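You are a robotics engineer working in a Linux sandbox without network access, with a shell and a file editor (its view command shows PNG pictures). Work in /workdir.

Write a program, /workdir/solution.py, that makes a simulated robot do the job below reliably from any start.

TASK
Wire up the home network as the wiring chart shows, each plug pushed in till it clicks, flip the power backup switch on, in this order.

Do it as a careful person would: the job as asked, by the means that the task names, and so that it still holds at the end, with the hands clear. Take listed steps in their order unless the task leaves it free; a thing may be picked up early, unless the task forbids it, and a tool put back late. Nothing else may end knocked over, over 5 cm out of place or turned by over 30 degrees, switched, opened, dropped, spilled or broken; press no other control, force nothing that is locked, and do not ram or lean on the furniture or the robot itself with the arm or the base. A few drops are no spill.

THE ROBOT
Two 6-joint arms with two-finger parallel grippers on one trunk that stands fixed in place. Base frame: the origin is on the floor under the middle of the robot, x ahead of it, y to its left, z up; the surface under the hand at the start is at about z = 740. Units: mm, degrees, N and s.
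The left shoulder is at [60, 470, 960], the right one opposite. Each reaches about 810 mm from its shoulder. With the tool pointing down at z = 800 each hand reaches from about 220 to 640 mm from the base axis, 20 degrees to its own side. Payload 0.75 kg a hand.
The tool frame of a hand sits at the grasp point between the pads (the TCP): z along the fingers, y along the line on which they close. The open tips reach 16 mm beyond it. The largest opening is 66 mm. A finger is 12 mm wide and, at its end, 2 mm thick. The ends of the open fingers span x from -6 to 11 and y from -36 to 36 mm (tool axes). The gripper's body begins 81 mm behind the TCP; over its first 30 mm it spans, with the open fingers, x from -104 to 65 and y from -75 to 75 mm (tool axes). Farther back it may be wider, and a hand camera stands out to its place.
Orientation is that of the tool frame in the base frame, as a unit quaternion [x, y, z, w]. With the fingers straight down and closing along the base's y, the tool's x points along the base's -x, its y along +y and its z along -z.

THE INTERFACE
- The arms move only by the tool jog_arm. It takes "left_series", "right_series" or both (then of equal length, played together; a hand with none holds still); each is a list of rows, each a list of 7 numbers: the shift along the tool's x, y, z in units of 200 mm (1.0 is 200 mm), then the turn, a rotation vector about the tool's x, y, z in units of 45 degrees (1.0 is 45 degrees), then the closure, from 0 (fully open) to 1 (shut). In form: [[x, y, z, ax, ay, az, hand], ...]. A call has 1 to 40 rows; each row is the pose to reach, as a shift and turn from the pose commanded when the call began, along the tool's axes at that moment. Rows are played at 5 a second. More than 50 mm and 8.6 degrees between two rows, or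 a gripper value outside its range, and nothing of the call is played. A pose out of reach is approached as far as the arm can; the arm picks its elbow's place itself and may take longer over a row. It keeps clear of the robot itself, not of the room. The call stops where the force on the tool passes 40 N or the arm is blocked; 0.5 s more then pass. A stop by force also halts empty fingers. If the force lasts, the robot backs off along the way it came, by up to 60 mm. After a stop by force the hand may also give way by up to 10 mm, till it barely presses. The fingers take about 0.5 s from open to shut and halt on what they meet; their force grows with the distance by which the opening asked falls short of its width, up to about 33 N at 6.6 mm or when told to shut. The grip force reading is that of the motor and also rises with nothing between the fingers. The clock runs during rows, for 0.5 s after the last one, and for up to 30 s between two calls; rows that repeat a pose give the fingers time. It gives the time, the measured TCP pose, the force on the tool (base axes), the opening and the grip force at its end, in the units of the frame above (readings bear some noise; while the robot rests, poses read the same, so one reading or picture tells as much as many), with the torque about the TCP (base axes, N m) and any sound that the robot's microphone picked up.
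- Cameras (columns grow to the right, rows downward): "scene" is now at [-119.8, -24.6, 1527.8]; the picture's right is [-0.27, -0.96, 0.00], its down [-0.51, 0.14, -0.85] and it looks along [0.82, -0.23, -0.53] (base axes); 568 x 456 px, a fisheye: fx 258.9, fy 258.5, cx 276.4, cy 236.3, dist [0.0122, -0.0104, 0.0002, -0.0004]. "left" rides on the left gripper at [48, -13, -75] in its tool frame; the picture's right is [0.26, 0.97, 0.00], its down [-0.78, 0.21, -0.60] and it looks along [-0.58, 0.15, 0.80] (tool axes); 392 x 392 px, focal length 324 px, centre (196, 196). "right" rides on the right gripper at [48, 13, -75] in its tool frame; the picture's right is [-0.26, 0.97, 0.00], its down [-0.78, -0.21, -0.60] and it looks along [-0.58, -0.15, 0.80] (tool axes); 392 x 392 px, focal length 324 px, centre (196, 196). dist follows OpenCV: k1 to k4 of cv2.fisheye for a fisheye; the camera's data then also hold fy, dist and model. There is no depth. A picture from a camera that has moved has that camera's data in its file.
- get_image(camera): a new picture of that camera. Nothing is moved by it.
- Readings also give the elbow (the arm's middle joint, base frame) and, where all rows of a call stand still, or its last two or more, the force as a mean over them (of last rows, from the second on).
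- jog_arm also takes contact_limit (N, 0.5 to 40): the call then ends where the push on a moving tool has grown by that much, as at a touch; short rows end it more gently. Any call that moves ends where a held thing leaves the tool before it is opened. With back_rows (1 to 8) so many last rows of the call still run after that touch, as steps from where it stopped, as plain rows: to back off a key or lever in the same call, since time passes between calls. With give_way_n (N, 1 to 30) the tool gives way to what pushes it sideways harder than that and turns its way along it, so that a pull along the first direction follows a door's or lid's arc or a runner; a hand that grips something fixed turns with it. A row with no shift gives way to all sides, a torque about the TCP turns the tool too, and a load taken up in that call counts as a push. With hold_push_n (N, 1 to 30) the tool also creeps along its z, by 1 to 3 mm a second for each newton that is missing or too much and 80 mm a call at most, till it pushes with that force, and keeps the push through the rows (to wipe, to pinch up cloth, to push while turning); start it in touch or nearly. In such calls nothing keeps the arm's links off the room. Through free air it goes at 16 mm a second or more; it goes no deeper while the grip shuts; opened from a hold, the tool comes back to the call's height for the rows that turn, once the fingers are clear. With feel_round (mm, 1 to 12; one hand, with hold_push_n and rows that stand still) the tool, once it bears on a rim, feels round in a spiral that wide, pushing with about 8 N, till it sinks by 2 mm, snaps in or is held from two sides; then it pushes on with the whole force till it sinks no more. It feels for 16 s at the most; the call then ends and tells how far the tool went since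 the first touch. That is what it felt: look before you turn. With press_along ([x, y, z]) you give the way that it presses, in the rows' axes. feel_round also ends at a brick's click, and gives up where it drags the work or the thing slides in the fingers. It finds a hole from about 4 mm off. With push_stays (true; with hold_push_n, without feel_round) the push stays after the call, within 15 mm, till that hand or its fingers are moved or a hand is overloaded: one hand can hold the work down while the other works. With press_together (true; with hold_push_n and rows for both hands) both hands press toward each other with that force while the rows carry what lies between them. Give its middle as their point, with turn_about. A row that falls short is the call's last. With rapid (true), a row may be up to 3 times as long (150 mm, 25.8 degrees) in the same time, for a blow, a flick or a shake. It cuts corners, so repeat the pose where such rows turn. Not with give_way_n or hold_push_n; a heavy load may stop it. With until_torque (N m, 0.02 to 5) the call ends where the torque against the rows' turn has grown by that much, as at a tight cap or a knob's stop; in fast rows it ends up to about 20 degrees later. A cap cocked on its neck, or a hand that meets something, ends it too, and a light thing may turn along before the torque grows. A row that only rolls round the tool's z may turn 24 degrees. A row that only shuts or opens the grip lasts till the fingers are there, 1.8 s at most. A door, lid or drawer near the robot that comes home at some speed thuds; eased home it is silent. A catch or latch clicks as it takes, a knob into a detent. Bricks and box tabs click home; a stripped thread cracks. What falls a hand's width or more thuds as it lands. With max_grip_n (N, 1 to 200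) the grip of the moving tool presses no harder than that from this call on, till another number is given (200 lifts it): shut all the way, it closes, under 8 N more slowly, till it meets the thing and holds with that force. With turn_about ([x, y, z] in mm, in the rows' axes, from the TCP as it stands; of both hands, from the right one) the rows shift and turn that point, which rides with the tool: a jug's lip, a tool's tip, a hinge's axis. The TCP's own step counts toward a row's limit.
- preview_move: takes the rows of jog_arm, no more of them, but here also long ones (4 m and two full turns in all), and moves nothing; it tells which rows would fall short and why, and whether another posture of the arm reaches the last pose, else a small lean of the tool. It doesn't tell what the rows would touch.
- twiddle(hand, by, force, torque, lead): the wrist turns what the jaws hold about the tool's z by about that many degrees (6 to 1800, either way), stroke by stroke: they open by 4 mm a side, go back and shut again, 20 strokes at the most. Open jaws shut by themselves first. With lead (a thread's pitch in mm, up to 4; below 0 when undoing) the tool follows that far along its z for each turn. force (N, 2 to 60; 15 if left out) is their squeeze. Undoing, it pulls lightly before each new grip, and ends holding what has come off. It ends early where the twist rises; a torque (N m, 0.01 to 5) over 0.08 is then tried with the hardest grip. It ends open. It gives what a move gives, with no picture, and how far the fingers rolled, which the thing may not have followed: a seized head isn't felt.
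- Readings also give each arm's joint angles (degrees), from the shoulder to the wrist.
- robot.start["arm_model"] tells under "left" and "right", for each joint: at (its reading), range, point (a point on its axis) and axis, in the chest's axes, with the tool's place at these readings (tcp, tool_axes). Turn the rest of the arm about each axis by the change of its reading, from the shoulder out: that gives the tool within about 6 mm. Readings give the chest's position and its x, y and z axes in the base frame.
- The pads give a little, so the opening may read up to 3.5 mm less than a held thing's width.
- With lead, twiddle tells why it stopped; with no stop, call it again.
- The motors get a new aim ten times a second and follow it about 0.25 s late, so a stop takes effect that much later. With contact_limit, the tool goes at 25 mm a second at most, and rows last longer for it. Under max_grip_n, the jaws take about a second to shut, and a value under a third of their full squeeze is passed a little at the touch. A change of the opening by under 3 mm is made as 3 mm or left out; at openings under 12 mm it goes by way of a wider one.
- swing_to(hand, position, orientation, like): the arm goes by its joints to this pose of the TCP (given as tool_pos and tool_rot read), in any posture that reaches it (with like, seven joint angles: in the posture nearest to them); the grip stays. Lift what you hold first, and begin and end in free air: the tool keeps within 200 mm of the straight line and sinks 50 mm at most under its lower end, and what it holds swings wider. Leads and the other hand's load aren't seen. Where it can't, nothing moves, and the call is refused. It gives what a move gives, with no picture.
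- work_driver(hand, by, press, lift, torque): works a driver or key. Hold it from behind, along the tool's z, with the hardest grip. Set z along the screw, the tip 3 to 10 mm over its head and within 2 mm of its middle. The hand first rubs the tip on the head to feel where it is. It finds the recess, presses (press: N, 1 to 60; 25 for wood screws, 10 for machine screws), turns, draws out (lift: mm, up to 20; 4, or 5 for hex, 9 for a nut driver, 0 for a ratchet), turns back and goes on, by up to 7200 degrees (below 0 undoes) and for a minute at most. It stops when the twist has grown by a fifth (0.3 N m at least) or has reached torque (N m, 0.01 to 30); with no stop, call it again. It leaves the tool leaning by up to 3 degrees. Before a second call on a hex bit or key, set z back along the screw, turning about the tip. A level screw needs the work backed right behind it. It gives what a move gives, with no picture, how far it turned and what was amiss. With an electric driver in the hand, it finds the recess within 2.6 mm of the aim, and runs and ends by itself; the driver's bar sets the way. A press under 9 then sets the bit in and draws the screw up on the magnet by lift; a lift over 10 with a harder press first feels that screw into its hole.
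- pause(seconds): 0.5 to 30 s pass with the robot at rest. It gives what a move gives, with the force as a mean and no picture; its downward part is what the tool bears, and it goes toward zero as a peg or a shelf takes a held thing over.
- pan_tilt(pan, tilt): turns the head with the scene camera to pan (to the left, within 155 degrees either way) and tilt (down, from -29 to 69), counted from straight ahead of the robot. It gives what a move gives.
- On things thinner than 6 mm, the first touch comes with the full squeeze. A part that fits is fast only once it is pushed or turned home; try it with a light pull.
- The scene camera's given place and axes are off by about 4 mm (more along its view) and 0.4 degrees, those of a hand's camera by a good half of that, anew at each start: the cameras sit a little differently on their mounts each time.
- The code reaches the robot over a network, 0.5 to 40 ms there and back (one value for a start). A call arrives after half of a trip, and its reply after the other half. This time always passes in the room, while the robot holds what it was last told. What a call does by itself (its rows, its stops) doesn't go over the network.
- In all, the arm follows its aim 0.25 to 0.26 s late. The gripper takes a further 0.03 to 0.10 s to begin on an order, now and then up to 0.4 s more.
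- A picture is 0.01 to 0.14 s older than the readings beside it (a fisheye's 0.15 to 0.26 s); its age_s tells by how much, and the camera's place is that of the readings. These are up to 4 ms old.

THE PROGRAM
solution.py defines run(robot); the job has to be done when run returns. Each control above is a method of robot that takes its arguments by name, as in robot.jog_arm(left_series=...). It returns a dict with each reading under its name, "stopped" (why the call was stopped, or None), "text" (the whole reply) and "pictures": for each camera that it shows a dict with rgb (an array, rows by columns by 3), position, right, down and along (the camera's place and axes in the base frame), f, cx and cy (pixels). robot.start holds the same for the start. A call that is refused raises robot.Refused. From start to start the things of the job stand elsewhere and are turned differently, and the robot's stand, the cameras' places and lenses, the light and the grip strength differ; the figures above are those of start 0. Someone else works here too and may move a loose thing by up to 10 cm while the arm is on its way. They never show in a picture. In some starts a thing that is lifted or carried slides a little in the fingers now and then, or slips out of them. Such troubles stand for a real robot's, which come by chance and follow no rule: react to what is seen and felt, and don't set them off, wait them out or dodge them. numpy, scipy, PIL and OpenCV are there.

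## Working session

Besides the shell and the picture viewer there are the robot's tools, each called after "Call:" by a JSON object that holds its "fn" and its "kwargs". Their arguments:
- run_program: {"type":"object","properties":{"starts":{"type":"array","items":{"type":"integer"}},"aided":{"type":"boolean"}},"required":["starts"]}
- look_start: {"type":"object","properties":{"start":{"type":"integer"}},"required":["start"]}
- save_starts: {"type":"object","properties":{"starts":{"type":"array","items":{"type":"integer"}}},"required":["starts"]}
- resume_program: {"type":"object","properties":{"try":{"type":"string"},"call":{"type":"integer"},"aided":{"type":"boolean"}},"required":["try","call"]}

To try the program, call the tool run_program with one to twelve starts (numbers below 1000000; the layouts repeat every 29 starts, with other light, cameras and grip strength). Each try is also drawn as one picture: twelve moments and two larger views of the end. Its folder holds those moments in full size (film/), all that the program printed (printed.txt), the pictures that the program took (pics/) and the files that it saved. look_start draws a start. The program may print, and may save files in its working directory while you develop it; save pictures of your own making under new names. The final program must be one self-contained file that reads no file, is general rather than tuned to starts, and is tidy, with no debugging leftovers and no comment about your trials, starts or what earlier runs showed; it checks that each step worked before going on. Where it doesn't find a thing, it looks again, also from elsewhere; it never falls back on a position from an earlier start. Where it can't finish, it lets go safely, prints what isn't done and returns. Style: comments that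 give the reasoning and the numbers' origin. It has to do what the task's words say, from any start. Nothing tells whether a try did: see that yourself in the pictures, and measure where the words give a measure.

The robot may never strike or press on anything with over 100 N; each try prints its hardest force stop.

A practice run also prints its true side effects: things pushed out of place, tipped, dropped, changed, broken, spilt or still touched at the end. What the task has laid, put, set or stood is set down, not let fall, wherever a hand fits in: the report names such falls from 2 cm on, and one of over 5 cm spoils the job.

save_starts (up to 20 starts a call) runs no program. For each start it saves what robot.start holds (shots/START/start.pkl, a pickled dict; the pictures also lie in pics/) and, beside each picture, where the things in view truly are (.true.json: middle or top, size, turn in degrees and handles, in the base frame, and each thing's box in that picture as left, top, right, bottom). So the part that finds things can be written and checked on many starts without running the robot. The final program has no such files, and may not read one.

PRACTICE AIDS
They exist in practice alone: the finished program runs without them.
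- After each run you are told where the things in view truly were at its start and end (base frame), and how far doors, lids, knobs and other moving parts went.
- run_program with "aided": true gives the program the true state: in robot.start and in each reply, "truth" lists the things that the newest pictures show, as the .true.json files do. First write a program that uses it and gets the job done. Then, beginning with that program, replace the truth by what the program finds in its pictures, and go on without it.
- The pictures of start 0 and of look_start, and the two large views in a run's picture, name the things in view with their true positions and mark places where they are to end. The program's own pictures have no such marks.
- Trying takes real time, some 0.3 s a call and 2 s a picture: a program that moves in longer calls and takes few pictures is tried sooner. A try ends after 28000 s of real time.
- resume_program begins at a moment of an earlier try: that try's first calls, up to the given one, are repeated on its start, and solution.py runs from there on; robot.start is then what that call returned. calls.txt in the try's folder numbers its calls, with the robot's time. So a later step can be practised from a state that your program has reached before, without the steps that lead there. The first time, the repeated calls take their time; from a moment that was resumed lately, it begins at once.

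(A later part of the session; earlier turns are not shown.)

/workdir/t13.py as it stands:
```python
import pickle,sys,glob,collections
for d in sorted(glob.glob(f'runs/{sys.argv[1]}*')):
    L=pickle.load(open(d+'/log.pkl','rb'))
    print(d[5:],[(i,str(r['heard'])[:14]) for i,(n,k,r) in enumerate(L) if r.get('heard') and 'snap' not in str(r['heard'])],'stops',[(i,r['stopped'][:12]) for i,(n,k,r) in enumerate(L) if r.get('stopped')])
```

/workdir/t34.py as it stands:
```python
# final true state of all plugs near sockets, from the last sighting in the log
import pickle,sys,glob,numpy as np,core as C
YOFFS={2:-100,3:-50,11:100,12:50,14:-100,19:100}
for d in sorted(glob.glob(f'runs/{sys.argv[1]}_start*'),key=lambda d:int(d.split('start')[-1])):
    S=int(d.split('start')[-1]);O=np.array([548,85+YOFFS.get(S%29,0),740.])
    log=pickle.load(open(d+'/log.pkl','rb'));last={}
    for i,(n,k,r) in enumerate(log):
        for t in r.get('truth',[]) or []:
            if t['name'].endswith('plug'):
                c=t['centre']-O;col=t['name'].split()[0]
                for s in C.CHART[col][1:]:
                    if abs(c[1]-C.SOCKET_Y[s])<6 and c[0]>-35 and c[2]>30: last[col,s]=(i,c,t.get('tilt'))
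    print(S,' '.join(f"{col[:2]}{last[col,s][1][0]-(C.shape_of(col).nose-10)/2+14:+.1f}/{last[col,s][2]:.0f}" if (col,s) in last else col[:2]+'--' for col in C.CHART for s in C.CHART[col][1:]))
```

Call:
{"fn": "run_program", "kwargs": {"starts": [8,1,12,19,3,11,2,9,14,16,17,18], "aided": true}}

```text
start 8: the program ran to its end; ended at 1573 s after 1101 calls; force stops 0; side effects: none; picture: runs/035_start8/film.png
truly, at the start (base frame, mm): yellow network lead middle [346.0, 201.0, 743.0]; yellow network plug middle [476.0, 234.0, 746.0], turned -89.0 degrees; yellow network plug middle [477.0, 172.0, 746.0], turned -89.0 degrees; orange power lead middle [373.0, 56.0, 743.0]; orange power plug middle [463.0, 96.0, 746.0], turned -83.0 degrees; orange power plug middle [470.0, 35.0, 746.0], turned -83.0 degrees; black power lead middle [335.0, 399.0, 743.0]; black power plug middle [431.0, 425.0, 746.0], turned -93.0 degrees; black power plug middle [428.0, 363.0, 746.0], turned -93.0 degrees; blue network lead middle [301.0, -115.0, 743.0]; blue network plug middle [411.0, -105.0, 746.0], turned -101.0 degrees; blue network plug middle [399.0, -166.0, 746.0], turned -101.0 degrees; purple usb lead middle [315.0, -260.0, 743.0]; purple usb plug middle [424.0, -259.0, 745.0], turned -106.0 degrees; purple usb plug middle [407.0, -318.0, 745.0], turned -106.0 degrees; green audio lead middle [395.0, -74.0, 743.0]
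truly, at the end (base frame, mm): yellow network lead middle [427.0, 248.0, 759.0]; orange power lead middle [442.0, 306.0, 766.0]; orange power plug middle [534.0, 270.0, 780.0], turned -90.0 degrees; black power lead middle [441.0, 186.0, 764.0]; blue network lead middle [433.0, 9.0, 761.0]; purple usb lead middle [434.0, -151.0, 761.0]; green audio lead middle [435.0, -198.0, 761.0]; power backup switch middle [606.0, 245.0, 811.0], turned to 11.0 degrees (shut -11.0, open 11.0); memory module middle [400.0, -615.0, 769.0], turned -90.0 degrees; blue tape gun middle [412.0, 614.0, 769.0], turned 10.0 degrees; memory module middle [444.0, -615.0, 769.0], turned -90.0 degrees; network card middle [484.0, -612.0, 778.0], turned -90.0 degrees; graphics card middle [540.0, -614.0, 782.0], turned -90.0 degrees; slotted foam holder middle [518.0, -615.0, 754.0], turned -90.0 degrees; disk drive middle [588.0, -615.0, 786.0], turned -90.0 degrees; disk drive middle [634.0, -615.0, 786.0], turned -90.0 degrees
truly, parts that move: power backup switch turns from -11 (shut) to 11 (open) degrees: -11 at the start, -11 to 11 on the way, 11 at the end
All leads are plugged in and the switch is on.

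start 1: the program ran to its end; ended at 1544 s after 1073 calls; force stops 0; side effects: none; picture: runs/035_start1/film.png
truly, at the start (base frame, mm): yellow network lead middle [300.0, 190.0, 743.0]; yellow network plug middle [422.0, 249.0, 746.0], turned -78.0 degrees; yellow network plug middle [435.0, 188.0, 746.0], turned -78.0 degrees; orange power lead middle [364.0, 115.0, 743.0]; orange power plug middle [456.0, 150.0, 746.0], turned -87.0 degrees; orange power plug middle [459.0, 88.0, 746.0], turned -87.0 degrees; black power lead middle [386.0, 343.0, 743.0]; black power plug middle [469.0, 396.0, 746.0], turned -76.0 degrees; black power plug middle [484.0, 336.0, 746.0], turned -76.0 degrees; blue network lead middle [330.0, -161.0, 743.0]; blue network plug middle [441.0, -163.0, 746.0], turned -107.0 degrees; blue network plug middle [422.0, -222.0, 746.0], turned -107.0 degrees; purple usb lead middle [392.0, -340.0, 743.0]; purple usb plug middle [475.0, -270.0, 745.0], turned -66.0 degrees; purple usb plug middle [500.0, -327.0, 745.0], turned -66.0 degrees; green audio lead middle [304.0, -13.0, 743.0]
truly, at the end (base frame, mm): yellow network lead middle [427.0, 250.0, 759.0]; orange power lead middle [442.0, 304.0, 764.0]; orange power plug middle [534.0, 270.0, 780.0], turned -90.0 degrees; black power lead middle [441.0, 186.0, 765.0]; blue network lead middle [433.0, 8.0, 761.0]; purple usb lead middle [434.0, -152.0, 761.0]; green audio lead middle [428.0, -221.0, 761.0]; power backup switch middle [606.0, 245.0, 811.0], turned to 11.0 degrees (shut -11.0, open 11.0); memory module middle [400.0, -615.0, 769.0], turned -90.0 degrees; memory module middle [444.0, -615.0, 769.0], turned -90.0 degrees; blue tape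 gun middle [412.0, 614.0, 769.0], turned 10.0 degrees; network card middle [484.0, -612.0, 778.0], turned -90.0 degrees; graphics card middle [540.0, -614.0, 782.0], turned -90.0 degrees; slotted foam holder middle [518.0, -615.0, 754.0], turned -90.0 degrees; disk drive middle [588.0, -615.0, 786.0], turned -90.0 degrees; disk drive middle [634.0, -615.0, 786.0], turned -90.0 degrees
truly, parts that move: power backup switch turns from -11 (shut) to 11 (open) degrees: -11 at the start, -11 to 11 on the way, 11 at the end
Setback: the right hand fell short of its aim
All leads are plugged in and the switch is on.

start 12: the program ran to its end; ended at 1933 s after 1306 calls; force stops 1, the hardest at 40 N; side effects: none; picture: runs/035_start12/film.png
truly, at the start (base frame, mm): yellow network lead middle [387.0, 196.0, 743.0]; yellow network plug middle [517.0, 229.0, 746.0], turned -88.0 degrees; orange power lead middle [327.0, 141.0, 745.0]; orange power plug middle [403.0, 204.0, 746.0], turned -68.0 degrees; orange power plug middle [427.0, 141.0, 746.0], turned -73.0 degrees; black power lead middle [376.0, 424.0, 743.0]; black power plug middle [473.0, 446.0, 746.0], turned -95.0 degrees; black power plug middle [467.0, 385.0, 746.0], turned -95.0 degrees; blue network lead middle [293.0, -59.0, 743.0]; blue network plug middle [403.0, -68.0, 746.0], turned -111.0 degrees; blue network plug middle [381.0, -126.0, 746.0], turned -111.0 degrees; purple usb lead middle [372.0, -267.0, 743.0]; purple usb plug middle [458.0, -202.0, 745.0], turned -69.0 degrees; purple usb plug middle [480.0, -260.0, 745.0], turned -69.0 degrees; green audio lead middle [349.0, 26.0, 743.0]; green audio plug middle [460.0, 74.0, 745.0], turned -81.0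 degrees
truly, at the end (base frame, mm): yellow network lead middle [426.0, 299.0, 760.0]; orange power lead middle [441.0, 356.0, 767.0]; orange power plug middle [534.0, 320.0, 780.0], turned -90.0 degrees; black power lead middle [441.0, 237.0, 767.0]; blue network lead middle [433.0, 59.0, 762.0]; purple usb lead middle [434.0, -102.0, 762.0]; green audio lead middle [428.0, -169.0, 759.0]; power backup switch middle [606.0, 295.0, 811.0], turned to 10.9 degrees (shut -11.0, open 11.0); memory module middle [400.0, -565.0, 769.0], turned -90.0 degrees; memory module middle [444.0, -565.0, 769.0], turned -90.0 degrees; network card middle [484.0, -562.0, 778.0], turned -90.0 degrees; graphics card middle [540.0, -564.0, 782.0], turned -90.0 degrees; blue tape gun middle [412.0, 664.0, 769.0], turned 10.0 degrees; slotted foam holder middle [518.0, -565.0, 754.0], turned -90.0 degrees; disk drive middle [588.0, -565.0, 786.0], turned -90.0 degrees; disk drive middle [634.0, -565.0, 786.0], turned -90.0 degrees
truly, parts that move: power backup switch turns from -11 (shut) to 11 (open) degrees: -11 at the start, -11 to 10.9 on the way, 10.9 at the end
black plug: the fingers closed to 0.0 mm on the plug
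orange plug: the left hand was stopped on its way
All leads are plugged in and the switch is on.

start 19: the program ran to its end; ended at 1613 s after 1087 calls; force stops 0; side effects: none; picture: runs/035_start19/film.png
truly, at the start (base frame, mm): yellow network lead middle [354.0, 322.0, 743.0]; yellow network plug middle [489.0, 319.0, 746.0], turned -105.0 degrees; yellow network plug middle [473.0, 259.0, 746.0], turned -105.0 degrees; orange power lead middle [370.0, 131.0, 743.0]; orange power plug middle [465.0, 161.0, 746.0], turned -54.0 degrees; black power lead middle [429.0, 503.0, 743.0]; black power plug middle [508.0, 564.0, 746.0], turned -70.0 degrees; black power plug middle [529.0, 505.0, 746.0], turned -70.0 degrees; blue network lead middle [367.0, -15.0, 743.0]; blue network plug middle [476.0, 2.0, 746.0], turned -98.0 degrees; blue network plug middle [468.0, -60.0, 746.0], turned -98.0 degrees; purple usb lead middle [278.0, -166.0, 743.0]; purple usb plug middle [377.0, -121.0, 745.0], turned -82.0 degrees; purple usb plug middle [386.0, -183.0, 745.0], turned -82.0 degrees; green audio lead middle [291.0, 68.0, 744.0]; green audio plug middle [389.0, 139.0, 746.0], turned -68.0 degrees
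truly, at the end (base frame, mm): yellow network lead middle [427.0, 348.0, 759.0]; orange power lead middle [442.0, 405.0, 765.0]; orange power plug middle [534.0, 370.0, 780.0], turned -90.0 degrees; black power lead middle [441.0, 287.0, 765.0]; blue network lead middle [433.0, 108.0, 761.0]; purple usb lead middle [434.0, -52.0, 761.0]; green audio lead middle [444.0, -120.0, 764.0]; power backup switch middle [606.0, 345.0, 811.0], turned to 11.0 degrees (shut -11.0, open 11.0); memory module middle [400.0, -515.0, 769.0], turned -90.0 degrees; memory module middle [444.0, -515.0, 769.0], turned -90.0 degrees; network card middle [484.0, -512.0, 778.0], turned -90.0 degrees; graphics card middle [540.0, -514.0, 782.0], turned -90.0 degrees; slotted foam holder middle [518.0, -515.0, 754.0], turned -90.0 degrees; disk drive middle [588.0, -515.0, 786.0], turned -90.0 degrees; disk drive middle [634.0, -515.0, 786.0], turned -90.0 degrees; blue tape gun middle [412.0, 714.0, 769.0], turned 10.0 degrees
truly, parts that move: power backup switch turns from -11 (shut) to 11 (open) degrees: -11 at the start, -11 to 11 on the way, 11 at the end
All leads are plugged in and the switch is on.

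start 3: the program ran to its end; ended at 2073 s after 1385 calls; force stops 0; side effects: none; picture: runs/035_start3/film.png
truly, at the start (base frame, mm): yellow network lead middle [316.0, 170.0, 743.0]; yellow network plug middle [448.0, 197.0, 746.0], turned -92.0 degrees; yellow network plug middle [447.0, 135.0, 746.0], turned -92.0 degrees; orange power lead middle [416.0, -25.0, 743.0]; orange power plug middle [477.0, 52.0, 746.0], turned -56.0 degrees; orange power plug middle [511.0, 1.0, 746.0], turned -56.0 degrees; black power lead middle [385.0, 285.0, 743.0]; black power plug middle [480.0, 313.0, 746.0], turned -92.0 degrees; black power plug middle [478.0, 251.0, 746.0], turned -92.0 degrees; blue network lead middle [413.0, -236.0, 744.0]; blue network plug middle [510.0, -222.0, 746.0], turned -111.0 degrees; blue network plug middle [520.0, -291.0, 746.0], turned -103.0 degrees; purple usb lead middle [265.0, -336.0, 743.0]; purple usb plug middle [367.0, -300.0, 745.0], turned -87.0 degrees; purple usb plug middle [370.0, -362.0, 745.0], turned -87.0 degrees; green audio lead middle [385.0, -176.0, 744.0]
truly, at the end (base frame, mm): yellow network lead middle [426.0, 206.0, 762.0]; orange power lead middle [442.0, 253.0, 770.0]; orange power plug middle [534.0, 220.0, 780.0], turned 90.0 degrees; black power lead middle [441.0, 135.0, 765.0]; blue network lead middle [433.0, -42.0, 761.0]; purple usb lead middle [434.0, -200.0, 763.0]; green audio lead middle [428.0, -270.0, 760.0]; power backup switch middle [606.0, 195.0, 811.0], turned to 11.0 degrees (shut -11.0, open 11.0); blue tape gun middle [412.0, 564.0, 769.0], turned 10.0 degrees; memory module middle [400.0, -665.0, 769.0], turned -90.0 degrees; memory module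 middle [444.0, -665.0, 769.0], turned -90.0 degrees; network card middle [484.0, -662.0, 778.0], turned -90.0 degrees; graphics card middle [540.0, -664.0, 782.0], turned -90.0 degrees; slotted foam holder middle [518.0, -665.0, 754.0], turned -90.0 degrees; disk drive middle [588.0, -665.0, 786.0], turned -90.0 degrees; disk drive middle [634.0, -665.0, 786.0], turned -90.0 degrees
truly, parts that move: power backup switch turns from -11 (shut) to 11 (open) degrees: -11 at the start, -11 to 11 on the way, 11 at the end
green lead: the fingers closed to 0.0 mm on the cable
green plug: the fingers closed to 11.1 mm on the plug
All leads are plugged in and the switch is on.

start 11: the program ran to its end; ended at 1612 s after 1102 calls; force stops 0; side effects: none; picture: runs/035_start11/film.png
truly, at the start (base frame, mm): yellow network lead middle [316.0, 356.0, 743.0]; yellow network plug middle [451.0, 356.0, 746.0], turned -101.0 degrees; yellow network plug middle [437.0, 296.0, 746.0], turned -104.0 degrees; orange power lead middle [328.0, 133.0, 747.0]; orange power plug middle [355.0, 235.0, 746.0], turned -32.0 degrees; orange power plug middle [427.0, 169.0, 746.0], turned -53.0 degrees; black power lead middle [428.0, 418.0, 743.0]; black power plug middle [500.0, 486.0, 746.0], turned -65.0 degrees; black power plug middle [527.0, 430.0, 746.0], turned -65.0 degrees; blue network lead middle [333.0, -9.0, 743.0]; blue network plug middle [444.0, -4.0, 746.0], turned -104.0 degrees; blue network plug middle [429.0, -65.0, 746.0], turned -104.0 degrees; purple usb lead middle [412.0, -163.0, 743.0]; purple usb plug middle [519.0, -144.0, 745.0], turned -97.0 degrees; purple usb plug middle [512.0, -206.0, 745.0], turned -97.0 degrees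; green audio lead middle [327.0, 136.0, 743.0]
truly, at the end (base frame, mm): yellow network lead middle [427.0, 348.0, 758.0]; orange power lead middle [442.0, 406.0, 766.0]; orange power plug middle [534.0, 370.0, 780.0], turned -90.0 degrees; black power lead middle [442.0, 287.0, 762.0]; blue network lead middle [432.0, 113.0, 769.0]; purple usb lead middle [434.0, -52.0, 761.0]; green audio lead middle [430.0, -129.0, 761.0]; power backup switch middle [606.0, 345.0, 811.0], turned to 11.0 degrees (shut -11.0, open 11.0); memory module middle [400.0, -515.0, 769.0], turned -90.0 degrees; memory module middle [444.0, -515.0, 769.0], turned -90.0 degrees; network card middle [484.0, -512.0, 778.0], turned -90.0 degrees; graphics card middle [540.0, -514.0, 782.0], turned -90.0 degrees; slotted foam holder middle [518.0, -515.0, 754.0], turned -90.0 degrees; disk drive middle [588.0, -515.0, 786.0], turned -90.0 degrees; disk drive middle [634.0, -515.0, 786.0], turned -90.0 degrees; blue tape gun middle [412.0, 714.0, 769.0], turned 10.0 degrees
truly, parts that move: power backup switch turns from -11 (shut) to 11 (open) degrees: -11 at the start, -11 to 11 on the way, 11 at the end
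All leads are plugged in and the switch is on.

start 2: the program ran to its end; ended at 1583 s after 1131 calls; force stops 0; side effects: none; picture: runs/035_start2/film.png
truly, at the start (base frame, mm): yellow network lead middle [334.0, 132.0, 743.0]; yellow network plug middle [469.0, 127.0, 746.0], turned -106.0 degrees; yellow network plug middle [452.0, 67.0, 746.0], turned -106.0 degrees; orange power lead middle [413.0, 3.0, 743.0]; orange power plug middle [511.0, 14.0, 746.0], turned -102.0 degrees; orange power plug middle [499.0, -47.0, 746.0], turned -102.0 degrees; black power lead middle [419.0, 359.0, 743.0]; black power plug middle [517.0, 369.0, 746.0], turned -103.0 degrees; black power plug middle [504.0, 309.0, 746.0], turned -103.0 degrees; blue network lead middle [324.0, -277.0, 743.0]; blue network plug middle [430.0, -245.0, 746.0], turned -90.0 degrees; blue network plug middle [430.0, -307.0, 746.0], turned -90.0 degrees; purple usb lead middle [404.0, -394.0, 743.0]; purple usb plug middle [495.0, -335.0, 745.0], turned -74.0 degrees; purple usb plug middle [513.0, -395.0, 745.0], turned -74.0 degrees; green audio lead middle [387.0, -126.0, 743.0]
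truly, at the end (base frame, mm): yellow network lead middle [427.0, 149.0, 760.0]; orange power lead middle [442.0, 204.0, 766.0]; orange power plug middle [534.0, 170.0, 780.0], turned -90.0 degrees; black power lead middle [441.0, 86.0, 765.0]; blue network lead middle [430.0, -90.0, 760.0]; purple usb lead middle [434.0, -253.0, 762.0]; green audio lead middle [473.0, -305.0, 772.0]; green audio plug middle [536.0, -407.0, 780.0], turned -90.0 degrees; power backup switch middle [606.0, 145.0, 811.0], turned to 11.0 degrees (shut -11.0, open 11.0); blue tape gun middle [412.0, 514.0, 769.0], turned 10.0 degrees; memory module middle [400.0, -715.0, 769.0], turned -90.0 degrees; memory module middle [444.0, -715.0, 769.0], turned -90.0 degrees; network card middle [484.0, -712.0, 778.0], turned -90.0 degrees; graphics card middle [540.0, -714.0, 782.0], turned -90.0 degrees; slotted foam holder middle [518.0, -715.0, 754.0], turned -90.0 degrees; brown carton back bottom flap middle [289.0, 765.0, 751.0], turned to 0.0 degrees (shut 90.0, open 0.0)
truly, parts that move: power backup switch turns from -11 (shut) to 11 (open) degrees: -11 at the start, -11 to 11 on the way, 11 at the end; brown carton back bottom flap turns from 90 (shut) to 0 (open) degrees: 0 at the start, 0 to 0 on the way, 0 at the end; brown carton back wall turns from 90 (shut) to 0 (open) degrees: 178 at the start, 178 to 178 on the way, 178 at the end; brown carton back top flap turns from 90 (shut) to 0 (open) degrees: 0 at the start, 0 to 0 on the way, 0 at the end
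All leads are plugged in and the switch is on.

start 9: the program ran to its end; ended at 1631 s after 1115 calls; force stops 0; side effects: none; picture: runs/035_start9/film.png
truly, at the start (base frame, mm): yellow network lead middle [306.0, 147.0, 743.0]; yellow network plug middle [420.0, 219.0, 746.0], turned -71.0 degrees; yellow network plug middle [440.0, 160.0, 746.0], turned -71.0 degrees; orange power lead middle [406.0, 29.0, 743.0]; orange power plug middle [474.0, 100.0, 746.0], turned -62.0 degrees; orange power plug middle [503.0, 46.0, 746.0], turned -62.0 degrees; black power lead middle [433.0, 486.0, 743.0]; blue network lead middle [324.0, -141.0, 743.0]; blue network plug middle [434.0, -138.0, 746.0], turned -105.0 degrees; blue network plug middle [418.0, -198.0, 746.0], turned -106.0 degrees; purple usb lead middle [377.0, -228.0, 743.0]; green audio lead middle [388.0, -100.0, 746.0]; green audio plug middle [474.0, -21.0, 745.0], turned -56.0 degrees; green audio plug middle [509.0, -72.0, 745.0], turned -56.0 degrees; power backup switch middle [606.0, 245.0, 811.0], turned to -11.0 degrees (shut -11.0, open 11.0)
truly, at the end (base frame, mm): yellow network lead middle [427.0, 247.0, 759.0]; orange power lead middle [442.0, 305.0, 766.0]; orange power plug middle [534.0, 270.0, 780.0], turned -90.0 degrees; black power lead middle [441.0, 186.0, 764.0]; blue network lead middle [433.0, 9.0, 761.0]; purple usb lead middle [434.0, -152.0, 761.0]; green audio lead middle [428.0, -227.0, 763.0]; power backup switch middle [606.0, 245.0, 811.0], turned to 11.0 degrees (shut -11.0, open 11.0); memory module middle [400.0, -615.0, 769.0], turned -90.0 degrees; memory module middle [444.0, -615.0, 769.0], turned -90.0 degrees;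 blue tape gun middle [412.0, 614.0, 769.0], turned 10.0 degrees; network card middle [484.0, -612.0, 778.0], turned -90.0 degrees; graphics card middle [540.0, -614.0, 782.0], turned -90.0 degrees; slotted foam holder middle [518.0, -615.0, 754.0], turned -90.0 degrees; disk drive middle [588.0, -615.0, 786.0], turned -90.0 degrees; disk drive middle [634.0, -615.0, 786.0], turned -90.0 degrees
truly, parts that move: power backup switch turns from -11 (shut) to 11 (open) degrees: -11 at the start, -11 to 11 on the way, 11 at the end
All leads are plugged in and the switch is on.

start 14: the program ran to its end; ended at 1522 s after 1057 calls; force stops 0; side effects: none; picture: runs/035_start14/film.png
truly, at the start (base frame, mm): yellow network lead middle [366.0, 152.0, 743.0]; yellow network plug middle [501.0, 181.0, 746.0], turned -97.0 degrees; yellow network plug middle [492.0, 119.0, 746.0], turned -97.0 degrees; orange power lead middle [436.0, 98.0, 749.0]; orange power plug middle [498.0, 24.0, 746.0], turned -124.0 degrees; black power lead middle [294.0, 212.0, 743.0]; black power plug middle [377.0, 265.0, 746.0], turned -76.0 degrees; black power plug middle [393.0, 205.0, 746.0], turned -76.0 degrees; blue network lead middle [329.0, -226.0, 743.0]; blue network plug middle [436.0, -253.0, 746.0], turned -120.0 degrees; blue network plug middle [405.0, -306.0, 746.0], turned -120.0 degrees; purple usb lead middle [364.0, -437.0, 743.0]; green audio lead middle [268.0, -41.0, 743.0]; green audio plug middle [379.0, 8.0, 745.0], turned -81.0 degrees; green audio plug middle [388.0, -54.0, 745.0], turned -81.0 degrees; power backup switch middle [606.0, 145.0, 811.0], turned to -11.0 degrees (shut -11.0, open 11.0)
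truly, at the end (base frame, mm): yellow network lead middle [428.0, 145.0, 758.0]; orange power lead middle [442.0, 203.0, 770.0]; orange power plug middle [534.0, 170.0, 780.0], turned -90.0 degrees; black power lead middle [442.0, 91.0, 762.0]; blue network lead middle [433.0, -91.0, 761.0]; purple usb lead middle [434.0, -253.0, 761.0]; green audio lead middle [458.0, -299.0, 768.0]; green audio plug middle [536.0, -407.0, 780.0], turned -90.0 degrees; power backup switch middle [606.0, 145.0, 811.0], turned to 11.0 degrees (shut -11.0, open 11.0); blue tape gun middle [412.0, 514.0, 769.0], turned 10.0 degrees; memory module middle [400.0, -715.0, 769.0], turned -90.0 degrees; memory module middle [444.0, -715.0, 769.0], turned -90.0 degrees; network card middle [484.0, -712.0, 778.0], turned -90.0 degrees; graphics card middle [540.0, -714.0, 782.0], turned -90.0 degrees; slotted foam holder middle [518.0, -715.0, 754.0], turned -90.0 degrees; brown carton back bottom flap middle [289.0, 765.0, 751.0], turned to 0.0 degrees (shut 90.0, open 0.0)
truly, parts that move: power backup switch turns from -11 (shut) to 11 (open) degrees: -11 at the start, -11 to 11 on the way, 11 at the end; brown carton back bottom flap turns from 90 (shut) to 0 (open) degrees: 0 at the start, 0 to 0 on the way, 0 at the end; brown carton back wall turns from 90 (shut) to 0 (open) degrees: 178 at the start, 178 to 178 on the way, 178 at the end; brown carton back top flap turns from 90 (shut) to 0 (open) degrees: 0 at the start, 0 to 0 on the way, 0 at the end
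All leads are plugged in and the switch is on.

start 16: the program ran to its end; ended at 1546 s after 1094 calls; force stops 0; side effects: none; picture: runs/035_start16/film.png
truly, at the start (base frame, mm): yellow network lead middle [349.0, 262.0, 744.0]; yellow network plug middle [475.0, 287.0, 746.0], turned -95.0 degrees; yellow network plug middle [484.0, 229.0, 746.0], turned -93.0 degrees; orange power lead middle [435.0, 53.0, 743.0]; orange power plug middle [499.0, 34.0, 746.0], turned -92.0 degrees; orange power plug middle [497.0, -28.0, 746.0], turned -92.0 degrees; black power lead middle [361.0, 337.0, 744.0]; black power plug middle [434.0, 406.0, 746.0], turned -64.0 degrees; black power plug middle [458.0, 349.0, 746.0], turned -64.0 degrees; blue network lead middle [271.0, -195.0, 744.0]; blue network plug middle [359.0, -121.0, 746.0], turned -60.0 degrees; blue network plug middle [359.0, -157.0, 747.0], turned -46.0 degrees; purple usb lead middle [311.0, -254.0, 744.0]; purple usb plug middle [420.0, -238.0, 745.0], turned -95.0 degrees; purple usb plug middle [408.0, -290.0, 745.0], turned -93.0 degrees; green audio lead middle [298.0, 37.0, 743.0]
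truly, at the end (base frame, mm): yellow network lead middle [427.0, 248.0, 759.0]; orange power lead middle [464.0, 348.0, 773.0]; orange power plug middle [534.0, 270.0, 780.0], turned -90.0 degrees; black power lead middle [441.0, 185.0, 768.0]; blue network lead middle [448.0, -29.0, 762.0]; purple usb lead middle [450.0, -133.0, 767.0]; green audio lead middle [427.0, -220.0, 761.0]; power backup switch middle [606.0, 245.0, 811.0], turned to 10.9 degrees (shut -11.0, open 11.0); memory module middle [400.0, -615.0, 769.0], turned -90.0 degrees; blue tape gun middle [412.0, 614.0, 769.0], turned 10.0 degrees; memory module middle [444.0, -615.0, 769.0], turned -90.0 degrees; network card middle [484.0, -612.0, 778.0], turned -90.0 degrees; graphics card middle [540.0, -614.0, 782.0], turned -90.0 degrees; slotted foam holder middle [518.0, -615.0, 754.0], turned -90.0 degrees; disk drive middle [588.0, -615.0, 786.0], turned -90.0 degrees; disk drive middle [634.0, -615.0, 786.0], turned -90.0 degrees
truly, parts that move: power backup switch turns from -11 (shut) to 11 (open) degrees: -11 at the start, -11 to 10.9 on the way, 10.9 at the end
All leads are plugged in and the switch is on.

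start 17: the program ran to its end; ended at 1515 s after 1036 calls; force stops 0; side effects: none; picture: runs/035_start17/film.png
truly, at the start (base frame, mm): yellow network lead middle [312.0, 169.0, 743.0]; yellow network plug middle [430.0, 234.0, 746.0], turned -74.0 degrees; yellow network plug middle [447.0, 175.0, 746.0], turned -75.0 degrees; orange power lead middle [369.0, 101.0, 743.0]; orange power plug middle [465.0, 125.0, 746.0], turned -94.0 degrees; black power lead middle [420.0, 324.0, 743.0]; black power plug middle [515.0, 352.0, 746.0], turned -92.0 degrees; black power plug middle [513.0, 290.0, 746.0], turned -92.0 degrees; blue network lead middle [267.0, -134.0, 743.0]; blue network plug middle [367.0, -86.0, 746.0], turned -81.0 degrees; blue network plug middle [377.0, -147.0, 746.0], turned -81.0 degrees; purple usb lead middle [278.0, -296.0, 743.0]; purple usb plug middle [370.0, -239.0, 745.0], turned -75.0 degrees; purple usb plug middle [387.0, -299.0, 745.0], turned -75.0 degrees; green audio lead middle [387.0, -43.0, 743.0]; green audio plug middle [500.0, -66.0, 745.0], turned -108.0 degrees
truly, at the end (base frame, mm): yellow network lead middle [427.0, 248.0, 759.0]; orange power lead middle [442.0, 305.0, 765.0]; orange power plug middle [534.0, 270.0, 779.0], turned -89.0 degrees; black power lead middle [441.0, 185.0, 764.0]; blue network lead middle [433.0, 9.0, 761.0]; purple usb lead middle [434.0, -152.0, 761.0]; green audio lead middle [429.0, -212.0, 760.0]; power backup switch middle [606.0, 245.0, 811.0], turned to 11.0 degrees (shut -11.0, open 11.0); memory module middle [400.0, -615.0, 769.0], turned -90.0 degrees; memory module middle [444.0, -615.0, 769.0], turned -90.0 degrees; blue tape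 gun middle [412.0, 614.0, 769.0], turned 10.0 degrees; network card middle [484.0, -612.0, 778.0], turned -90.0 degrees; graphics card middle [540.0, -614.0, 782.0], turned -90.0 degrees; slotted foam holder middle [518.0, -615.0, 754.0], turned -90.0 degrees; disk drive middle [588.0, -615.0, 786.0], turned -90.0 degrees; disk drive middle [634.0, -615.0, 786.0], turned -90.0 degrees
truly, parts that move: power backup switch turns from -11 (shut) to 11 (open) degrees: -11 at the start, -11 to 11 on the way, 11 at the end
All leads are plugged in and the switch is on.

start 18: the program ran to its end; ended at 1483 s after 1017 calls; force stops 0; side effects: none; picture: runs/035_start18/film.png
truly, at the start (base frame, mm): yellow network lead middle [369.0, 235.0, 743.0]; yellow network plug middle [502.0, 213.0, 746.0], turned -113.0 degrees; yellow network plug middle [478.0, 155.0, 746.0], turned -113.0 degrees; orange power lead middle [390.0, 8.0, 744.0]; orange power plug middle [439.0, 86.0, 746.0], turned -53.0 degrees; orange power plug middle [491.0, 41.0, 746.0], turned -60.0 degrees; black power lead middle [373.0, 345.0, 743.0]; black power plug middle [446.0, 412.0, 746.0], turned -66.0 degrees; black power plug middle [472.0, 356.0, 746.0], turned -66.0 degrees; blue network lead middle [339.0, -147.0, 743.0]; blue network plug middle [450.0, -140.0, 746.0], turned -103.0 degrees; blue network plug middle [436.0, -201.0, 746.0], turned -103.0 degrees; purple usb lead middle [356.0, -255.0, 743.0]; purple usb plug middle [465.0, -256.0, 745.0], turned -107.0 degrees; purple usb plug middle [446.0, -316.0, 745.0], turned -107.0 degrees; green audio lead middle [326.0, -4.0, 743.0]
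truly, at the end (base frame, mm): yellow network lead middle [427.0, 247.0, 758.0]; orange power lead middle [442.0, 305.0, 764.0]; orange power plug middle [534.0, 270.0, 779.0], turned -90.0 degrees; black power lead middle [441.0, 186.0, 765.0]; blue network lead middle [433.0, 8.0, 761.0]; purple usb lead middle [434.0, -152.0, 761.0]; green audio lead middle [427.0, -220.0, 761.0]; power backup switch middle [606.0, 245.0, 811.0], turned to 11.0 degrees (shut -11.0, open 11.0); memory module middle [400.0, -615.0, 769.0], turned -90.0 degrees; memory module middle [444.0, -615.0, 769.0], turned -90.0 degrees; blue tape gun middle [412.0, 614.0, 769.0], turned 10.0 degrees; network card middle [484.0, -612.0, 778.0], turned -90.0 degrees; graphics card middle [540.0, -614.0, 782.0], turned -90.0 degrees; slotted foam holder middle [518.0, -615.0, 754.0], turned -90.0 degrees; disk drive middle [588.0, -615.0, 786.0], turned -90.0 degrees; disk drive middle [634.0, -615.0, 786.0], turned -90.0 degrees
truly, parts that move: power backup switch turns from -11 (shut) to 11 (open) degrees: -11 at the start, -11 to 11 on the way, 11 at the end
Setback: the right hand fell short of its aim
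All leads are plugged in and the switch is on.
```

```bash
cd /workdir; python t34.py 035; python t13.py 035; grep -h PRESS runs/035_start{8,1,12,17}/trace.txt
```

```text
1 ye+0.5/90 ye-0.5/90 bl+0.0/90 bl+0.0/91 or+0.0/90 or+0.0/90 bl-0.5/90 bl-0.5/91 pu-0.5/92 pu+0.5/91 gr+0.0/90 gr+0.0/91
2 ye+0.5/90 ye-0.5/90 bl+0.0/91 bl+0.0/92 or+0.0/89 or+0.0/91 bl-0.5/91 bl-5.5/94 pu-0.5/91 pu+0.5/90 gr+0.0/90 gr+0.0/90
3 ye+0.5/90 ye-1.5/90 bl+0.0/92 bl+0.0/91 or+0.0/90 or+0.0/90 bl+0.5/90 bl-0.5/91 pu+0.5/91 pu+0.5/90 gr+0.0/90 gr+0.0/90
8 ye-0.5/90 ye-0.5/91 bl+0.0/91 bl-1.0/93 or+0.0/90 or+0.0/90 bl+0.5/90 bl-0.5/91 pu-0.5/93 pu+0.5/90 gr+0.0/91 gr+0.0/91
9 ye+0.5/90 ye-0.5/91 bl+0.0/92 bl-1.0/94 or+0.0/90 or+0.0/91 bl-0.5/91 bl+0.5/90 pu-0.5/91 pu-0.5/92 gr+0.0/91 gr+0.0/91
11 ye+0.5/90 ye+0.5/90 bl+0.0/91 bl+0.0/91 or+0.0/90 or+0.0/90 bl-1.5/88 bl-0.5/88 pu-0.5/92 pu-0.5/91 gr+0.0/91 gr+0.0/90
12 ye+0.5/90 ye-0.5/90 bl+0.0/90 bl+0.0/90 or+0.0/91 or+0.0/91 bl-0.5/90 bl+0.5/90 pu+0.5/90 pu-0.5/91 gr+0.0/90 gr+0.0/90
14 ye+0.5/90 ye-0.5/91 bl+0.0/90 bl-1.0/93 or+0.0/92 or+0.0/90 bl-0.5/91 bl-0.5/91 pu+0.5/91 pu-0.5/93 gr+0.0/92 gr+0.0/91
16 ye+0.5/90 ye-0.5/90 bl+0.0/90 bl+0.0/90 or+0.0/89 or+0.0/89 bl-0.5/92 bl-0.5/91 pu-0.5/91 pu+0.5/90 gr+0.0/91 gr-1.0/91
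17 ye+0.5/90 ye-0.5/91 bl+0.0/92 bl-1.0/93 or+0.0/90 or+0.0/92 bl-0.5/91 bl-0.5/91 pu+0.5/91 pu-0.5/92 gr+0.0/91 gr+0.0/91
18 ye+0.5/90 ye-0.5/91 bl+0.0/90 bl+0.0/91 or+0.0/91 or+0.0/92 bl-0.5/91 bl-0.5/92 pu-0.5/92 pu-0.5/91 gr+0.0/91 gr+0.0/91
19 ye+0.5/90 ye-0.5/91 bl+0.0/91 bl-1.0/93 or+0.0/91 or+0.0/90 bl-0.5/91 bl-0.5/91 pu-0.5/91 pu+0.5/91 gr+0.0/91 gr+0.0/90
035_start1 [(1068, 'click')] stops []
035_start11 [(1097, 'click')] stops []
035_start12 [(337, 'pop, pop'), (413, 'thud'), (1301, 'click')] stops [(337, 'stopped in r')]
035_start14 [(1052, 'click')] stops []
035_start16 [(1089, 'click')] stops []
035_start17 [(1031, 'click')] stops []
035_start18 [(1012, 'click')] stops []
035_start19 [(1082, 'click')] stops []
035_start2 [(1126, 'click')] stops []
035_start3 [(852, 'pop'), (992, 'pop'), (1380, 'click')] stops []
035_start8 [(1096, 'click')] stops []
035_start9 [(1110, 'click')] stops []
[889]   PRESS yellow 304 from 875 gap -0.2 w13.2 moved [ 0.5 -0.2 -0.1 -0.   0.5 -0.3] ''
[906]   PRESS orange 256 from 892 gap -0.7 w10.4 moved [ 0.3  0.1  0.   0.5  0.7 -0.4] ''
[923]   PRESS orange 185 from 909 gap -0.5 w10.4 moved [-0.1 -0.  -0.2  0.6  0.7 -0.5] ''
[940]   PRESS black 135 from 926 gap -0.0 w10.4 moved [ 0.1  0.3  0.1  0.6  0.  -0.3] ''
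[957]   PRESS black 66 from 943 gap 0.1 w10.4 moved [-0.1 -0.5  0.1  0.1 -0.1  0.8] ''
[974]   PRESS yellow 22 from 960 gap 0.2 w13.2 moved [ 0.3 -0.1 -0.   1.   0.2  0.1] ''
[991]   PRESS blue -22 from 977 gap -1.1 w13.2 moved [ 0.1 -0.3 -0.4  0.1 -0.2  0.1] ''
[1010]   PRESS blue -131 from 994 gap -0.4 w13.2 moved [ 0.2  0.2  0.2 -1.6  0.3  0.5] ''
[1027]   PRESS green -392.5 from 1013 gap 0.3 w9.2 moved [ 0.3 -0.9  0.  -0.7  0.3  1.9] ''
[1044]   PRESS purple -300 from 1030 gap -0.3 w14.8 moved [ 0.3 -0.   0.2 -0.4  0.3  0.3] ''
[1061]   PRESS green -219 from 1047 gap -1.0 w9.2 moved [ 0.1  0.5 -0.1 -1.2  0.2  0.2] ''
[1078]   PRESS purple -175 from 1064 gap 0.6 w14.8 moved [ 1.1 -0.1  0.1 -1.  -0.3  0.9] ''
[877]   PRESS yellow 304 from 863 gap -0.9 w13.1 moved [ 0.4  0.7  0.2 -0.   1.3 -0.2] ''
[894]   PRESS orange 256 from 880 gap -0.5 w10.3 moved [ 0.7 -0.7  0.5  0.3  1.1  1.3] ''
[911]   PRESS orange 185 from 897 gap -0.8 w10.3 moved [ 0.7 -1.   0.1  0.2  0.9  0.2] ''
[928]   PRESS black 135 from 914 gap -0.3 w10.6 moved [ 0.5  0.1  0.4  0.3  0.6 -1.1] ''
[945]   PRESS black 66 from 931 gap -0.7 w10.3 moved [ 0.9 -0.6  0.2  0.1  0.4  0.4] ''
[962]   PRESS yellow 22 from 948 gap -0.1 w13.1 moved [ 0.  -0.2  0.3  0.8  0.1 -0.2] ''
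[979]   PRESS blue -22 from 965 gap -1.0 w13.1 moved [ 0.5 -0.7  0.3  0.7  0.4  0.7] ''
[1001]   PRESS green -392.5 from 986 gap 0.2 w9.2 moved [ 0.6 -0.3  0.  -0.2  0.4  0.2] ''
[1018]   PRESS purple -300 from 1004 gap 0.7 w14.7 moved [ 1.6  0.7  0.2 -0.1  0.9  0.5] ''
[1035]   PRESS green -219 from 1021 gap -1.1 w9.2 moved [ 0.7  0.2  0.  -0.8  0.6 -0.1] ''
[1052]   PRESS purple -175 from 1038 gap -0.4 w15.0 moved [ 0.3 -0.4 -0.1 -0.8 -0.6  0.9] ''
[1096]   PRESS yellow 304 from 1082 gap -0.0 w13.2 moved [ 0.3  0.1  0.5  0.4  0.7 -0.4] ''
[1113]   PRESS orange 256 from 1099 gap -0.2 w10.4 moved [ 0.6 -0.2  0.7 -0.3  1.7  0.1] ''
[1130]   PRESS orange 185 from 1116 gap -0.0 w10.4 moved [ 0.6 -0.1 -0.2  0.8  0.1  0.1] ''
[1147]   PRESS black 135 from 1133 gap -0.3 w10.4 moved [ 0.6 -0.4  0.4 -0.3  1.3  0.3] ''
[1164]   PRESS black 66 from 1150 gap -0.6 w10.4 moved [ 0.6  0.5 -0.2  0.6  0.7 -0.3] ''
[1181]   PRESS yellow 22 from 1167 gap -0.8 w13.2 moved [ 0.1 -0.5  0.1  0.1  0.7  0. ] ''
[1198]   PRESS blue -22 from 1184 gap -0.5 w13.2 moved [ 0.4 -0.1  0.1  0.6  0.4 -0.6] ''
[1215]   PRESS blue -131 from 1201 gap -0.4 w13.2 moved [ 1.3 -1.3 -0.4  0.2 -0.5  0.2] ''
[1234]   PRESS purple -175 from 1218 gap -0.9 w14.8 moved [ 0.3 -0.1  0.1 -0.4  0.1  0.4] ''
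[1251]   PRESS green -392.5 from 1237 gap -0.7 w9.2 moved [ 0.5 -0.2  0.2 -1.4  1.   0.6] ''
[1268]   PRESS purple -300 from 1254 gap -0.5 w14.8 moved [ 0.5  0.4  0.2 -0.6  0.6  0.2] ''
[1285]   PRESS green -219 from 1271 gap -1.9 w9.2 moved [ 0.2  0.   0.2 -0.7  0.5  0.5] ''
[825]   PRESS yellow 304 from 811 gap -0.3 w13.3 moved [ 0.5  0.3  0.2  0.   0.7 -0.4] ''
[842]   PRESS orange 256 from 828 gap -0.6 w10.4 moved [ 0.3  0.3  0.4  0.   0.9 -0.5] ''
[859]   PRESS orange 185 from 845 gap -0.0 w10.4 moved [ 0.   0.  -0.   0.1  0.2  0.5] ''
[876]   PRESS black 135 from 862 gap 0.2 w10.4 moved [ 0.3 -0.8 -0.1  0.2 -0.1  0.7] ''
[893]   PRESS black 66 from 879 gap 0.6 w10.4 moved [ 0.6 -0.3 -0.1  0.   0.2 -0.4] ''
[910]   PRESS yellow 22 from 896 gap 0.0 w13.3 moved [ 0.2 -1.2  0.1  1.3  0.1  0.7] ''
[927]   PRESS blue -22 from 913 gap -0.6 w13.3 moved [ 0.2  0.2 -0.1  1.  -0.1 -1.3] ''
[946]   PRESS blue -131 from 930 gap -0.7 w13.3 moved [ 0.2  0.2 -0.1 -0.9  0.   0.1] ''
[963]   PRESS green -392.5 from 949 gap 0.2 w9.4 moved [ 0.5  0.5  0.6 -0.6  1.5  0.4] ''
[980]   PRESS purple -300 from 966 gap 0.3 w14.8 moved [-0.1  0.  -0.1 -0.8 -0.1  0.4] ''
[997]   PRESS green -219 from 983 gap -1.2 w9.4 moved [ 0.1  0.4  0.3 -1.5  0.4 -0. ] ''
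[1014]   PRESS purple -175 from 1000 gap -0.8 w14.8 moved [ 0.3 -0.1 -0.1 -0.9  0.   0.4] ''
```

```bash
cd /workdir; python tr.py 035 | cut -c1-200; grep -H PRESS runs/035_start*/trace.txt | grep -v "''" 
```

```text
035_start1 [1072] H 12 m 0 b 0
   [386] DRAG tugs orange from call 363 [(-44, 154, -59)] [[-73, 200], [-98, 234]] -> [(-19, 209, -21)]
   [408] DRAG tugs orange from call 389 [(-20, 209, -21)] [[-58, 224], [-98, 239]] -> [(-31, 248, 4)]
   [461] blue [-109 -248] yaw -18 x0.0 right p26 None room [14 14] cov 0 end 1 [-18 2 -2] lay [-170 -48] 55
   [558] SWEEP blue 0 n=5
   [862] CHECK gr-0.2/0.92 pu-0.7/0.97 gr1.1/0.97 pu0.4/0.96 bl1.1/0.96 bl1.0/0.95 ye0.1/0.98 bl0.7/0.81 bl0.3/0.86 or0.8/0.96 or0.5/1.00 ye0.9/0.98 12 !s blue the right hand fell s
   [1059] SWITCH False 
   [1072] SWITCH True click
035_start2 [1130] H 12 m 3 b 2
   [48] SWEEP 0 n=11
   [424] DRAG tugs orange from call 405 [(-27, 187, -33)] [[-66, 213], [-101, 233]] -> [(-20, 226, -5)]
   [783] green [-281 -128] yaw 130 x0.0 right p22 -219 room [14 14] cov 0 end 2 [130 -2 -13] m m b H
   [905] CHECK gr-0.2/0.88 pu0.0/0.99 gr0.4/0.94 pu0.3/0.97 bl1.6/0.83 bl1.4/0.97 ye0.4/0.93 bl1.7/0.85 bl1.8/0.89 or0.3/0.90 or1.0/0.95 ye0.0/0.99 12
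   [1116] SWITCH False 
   [1130] SWITCH True click
035_start3 [1384] H 14 m 2 b 0
   [303] orange [-37 -33] yaw 34 x2.6 right p26 None room [14 14] cov 0 end 1 [33 2 -2] lay LIFT (-243, -105, 70, 0) (-138, 136, 60, -20) [-200 -80] lay [-250 128] 84
   [808] DRAG tugs green from call 787 [(-158, -63, 91)] [[-162, -154], [-169, -199]] -> [(-157, -68, 87)]
   [834] DRAG tugs green from call 815 [(-159, -63, 88)] [[-167, -164], [-174, -208]] -> [(-160, -114, 88)]
   [859] DRAG tugs green from call 840 [(-161, -113, 87)] [[-178, -223], [-206, -340]] -> [(-176, -232, 78)]
   [894] CHECK pop gr-0.3/0.90 pu-1.1/0.94 pu-1.3/0.95 pu-0.9/0.95 pu-1.3/0.93 pu0.0/0.00 pu0.0/0.00 pu0.0/0.00 bl0.1/0.94 bl1.3/0.93 ye-0.8/0.95 ye-0.8/0.95 ye-1.2/0.95 ye-0.6/0.94 bl0.9/0.86 bl-0.2/
   [894] SWEEP purple 0 n=2
   [950] green [-177 -229] yaw 77 x0.0 right p22 None room [2 0] cov 7 end 2 [75 3 -11] !fingers closed to 11.1 mm on
   [974] green [-171 -228] yaw 74 x0.0 right p22 None room [0 0] cov 6 end 2 [73 3 0] lay [-220 -224] 90
   [1026] CHECK pop gr-0.2/0.89 pu-2.5/0.86 pu-0.7/0.91 pu-0.4/0.90 pu0.0/0.00 pu0.0/0.00 pu0.0/0.00 bl0.3/0.94 bl1.4/0.94 ye-0.7/0.94 bl1.3/0.84 bl0.4/0.84 or0.5/0.94 or0.5/0.97 ye-0.8/0.98 ye-0.5/0.
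   [1026] SWEEP purple 0 n=2
   [1159] CHECK gr-0.1/0.88 pu-2.3/0.87 pu-1.0/0.91 pu-0.3/0.91 pu-1.3/0.90 gr0.1/0.95 pu0.9/0.95 bl0.6/0.93 bl1.3/0.95 ye-0.7/0.94 bl1.4/0.85 bl0.0/0.83 or0.7/0.97 or0.7/0.99 ye-0.8/0.99 ye-0.7/0.99 
   [1370] SWITCH False 
   [1384] SWITCH True click
035_start8 [1100] H 12 m 4 b 0
   [406] blue [-139 -190] yaw -12 x0.0 right p26 None room [2 14] cov 0 end 1 [-12 0 -2] lay [-160 -72] 30
   [874] CHECK gr-0.3/0.92 pu0.3/0.96 gr1.0/0.97 pu-0.6/0.94 bl0.4/0.93 bl1.1/0.97 ye-0.2/0.96 bl-0.1/0.80 bl0.0/0.83 or0.5/0.95 or0.7/0.97 ye0.2/0.99 12
   [1085] SWITCH False 
   [1100] SWITCH True click
035_start9 [1114] H 12 m 2 b 0
   [48] SWEEP 0 n=11
   [302] orange [-44 -39] yaw 28 x2.6 right p34 None room [14 14] cov 0 end 1 [29 0 -2] lay LIFT (-243, -154, 70, 0) (-138, 87, 60, -20) [-200 -129] lay [-220 88] 71
   [461] blue [-116 -224] yaw -16 x0.0 right p26 None room [3 14] cov 0 end 1 [-16 2 -3] lay [-130 -96] 8
   [889] CHECK gr0.1/0.90 pu0.1/0.96 gr1.3/0.99 pu0.2/0.92 bl0.7/0.94 bl1.0/0.95 ye-0.1/0.96 bl-0.0/0.83 bl-0.3/0.84 or0.3/0.95 or0.9/0.98 ye0.3/0.98 12
   [1100] SWITCH False 
   [1114] SWITCH True click
035_start11 [1101] H 12 m 2 b 0
   [540] purple [-28 -329] yaw -7 x0.0 right p26 None room [14 14] cov 0 end 1 [-6 2 -1] lay [-130 -176] 23
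   [703] green [-102 -53] yaw -16 x0.5 left p26 None room [14 14] cov 0 end 1 [-16 1 0] lay LIFT (-243, -122, -70, 0) (-138, -363, -60, -20) [-200 -147] lay [-160 -312] -59
   [876] CHECK gr1.2/0.96 pu0.2/0.98 gr1.2/0.94 pu0.9/0.91 bl1.0/0.94 bl0.4/0.96 ye0.7/0.95 bl0.3/0.82 bl0.1/0.81 or0.3/0.97 or0.4/1.00 ye0.3/0.99 12
   [1087] SWITCH False 
   [1101] SWITCH True click
035_start12 [1305] H 14 m 1 b 1
   [242] black [-97 249] yaw 38 x0.0 left p22 135 room [7 14] cov 0 end 2 [38 1 5] !fingers closed to 0.0 mm on 
   [319] orange [-97 94] yaw -34 x0.8 left p22 256 room [14 5] cov 0 end 1 [-33 1 4] lay [-130 312] 49
   [365] CHECK pop ye0.5/0.98 bl0.0/0.00 bl0.0/0.00 bl0.0/0.00 bl0.0/0.00 bl0.0/0.00 bl0.0/0.00 bl0.0/0.00 ye0.9/0.94 2
   [394] DRAG black from call 366 left [(-310, 40, -52), (-310, 40, -52), (-273, -85, -21)] -> [(-267, 68, 72), (-222, 69, 88)]
   [873] green [-90 -61] yaw 6 x0.5 left p26 None room [14 14] cov 0 end 1 [6 1 3] lay LIFT (-243, -58, -70, 0) (-138, -299, -60, -20) [-200 -83] lay [-250 -296] -83
   [915] green [-288 -18] yaw 143 x0.0 left p26 None room [14 14] cov 0 end 1 [144 0 -2] lay LIFT (-243, -58, -70, 0) (-138, -299, -60, -20) [-200 -83] lay [-250 -296] -83
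   [1081] CHECK gr0.7/0.97 pu0.5/0.98 gr1.9/0.92 pu0.9/0.96 bl0.4/0.96 bl0.5/0.98 ye0.8/0.93 bl0.6/0.86 bl0.3/0.87 or0.0/0.97 or0.2/0.98 ye0.0/0.97 12
   [1292] SWITCH False 
   [1305] SWITCH True click
035_start14 [1056] H 12 m 1 b 2
   [832] CHECK gr-0.2/0.91 pu-0.3/0.96 gr-0.1/0.98 pu0.3/0.97 bl0.7/0.98 bl0.1/0.98 ye-2.5/0.96 ye-1.3/0.97 ye-1.0/0.96 ye-1.5/0.97 bl0.1/0.83 bl3.6/0.94 or1.1/0.88 or0.3/0.93 ye0.0/0.95 12
   [1043] SWITCH False 
   [1056] SWITCH True click
035_start16 [1093] H 12 m 2 b 2
   [485] blue [-63 -94] yaw 19 x0.0 right p26 None room [14 14] cov 0 end 2 [19 1 -2] lay [-140 0] 60
   [865] CHECK gr-0.4/0.97 pu0.5/0.99 gr0.2/0.97 pu0.5/0.96 bl0.8/0.97 bl0.8/0.98 ye0.2/0.97 bl1.1/0.81 bl0.9/0.84 or0.6/0.93 or0.7/0.99 ye0.3/0.97 12
   [1076] SWITCH False 
   [1093] SWITCH True click
035_start17 [1035] H 12 m 0 b 1
   [418] blue [-183 -172] yaw 9 x0.0 right p26 None room [1 14] cov 0 end 1 [9 2 -2] lay [-250 -56] 55
   [810] CHECK gr-0.2/0.94 pu-0.3/0.99 gr1.2/0.98 pu0.8/0.97 bl0.7/0.95 bl0.6/0.97 ye-0.0/0.97 bl-0.6/0.83 bl-0.2/0.85 or0.0/0.97 or0.6/1.00 ye0.3/1.00 12
   [1021] SWITCH False 
   [1035] SWITCH True click
035_start18 [1016] H 12 m 0 b 2
   [406] blue [-100 -226] yaw -13 x0.0 right p26 None room [14 14] cov 0 end 1 [-13 2 -3] lay [-150 -72] 24
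   [808] CHECK gr0.1/0.96 pu-0.2/0.98 gr0.6/0.98 pu0.5/0.99 bl1.2/0.96 bl0.6/0.97 ye-0.5/0.96 bl0.1/0.82 bl0.3/0.83 or-0.2/0.94 or0.5/0.98 ye0.3/0.98 12 !s blue the right hand fell s
   [1005] SWITCH False 
   [1016] SWITCH True click
035_start19 [1086] H 12 m 2 b 0
   [671] green [-167 -12] yaw 25 x0.5 left p26 None room [14 14] cov 0 end 1 [25 1 -1] lay LIFT (-243, -119, -70, 0) (-138, -360, -60, -20) [-200 -144] lay [-190 -312] -74
   [861] CHECK gr0.3/0.92 pu0.7/0.98 gr0.7/0.95 pu0.1/0.94 bl0.3/0.91 bl0.4/0.99 ye0.2/0.94 bl-1.0/0.84 bl-0.6/0.88 bl-0.1/0.91 bl-0.3/0.85 or-0.1/1.00 or-0.3/0.99 ye0.3/0.97 12
   [1072] SWITCH False 
   [1086] SWITCH True click
```

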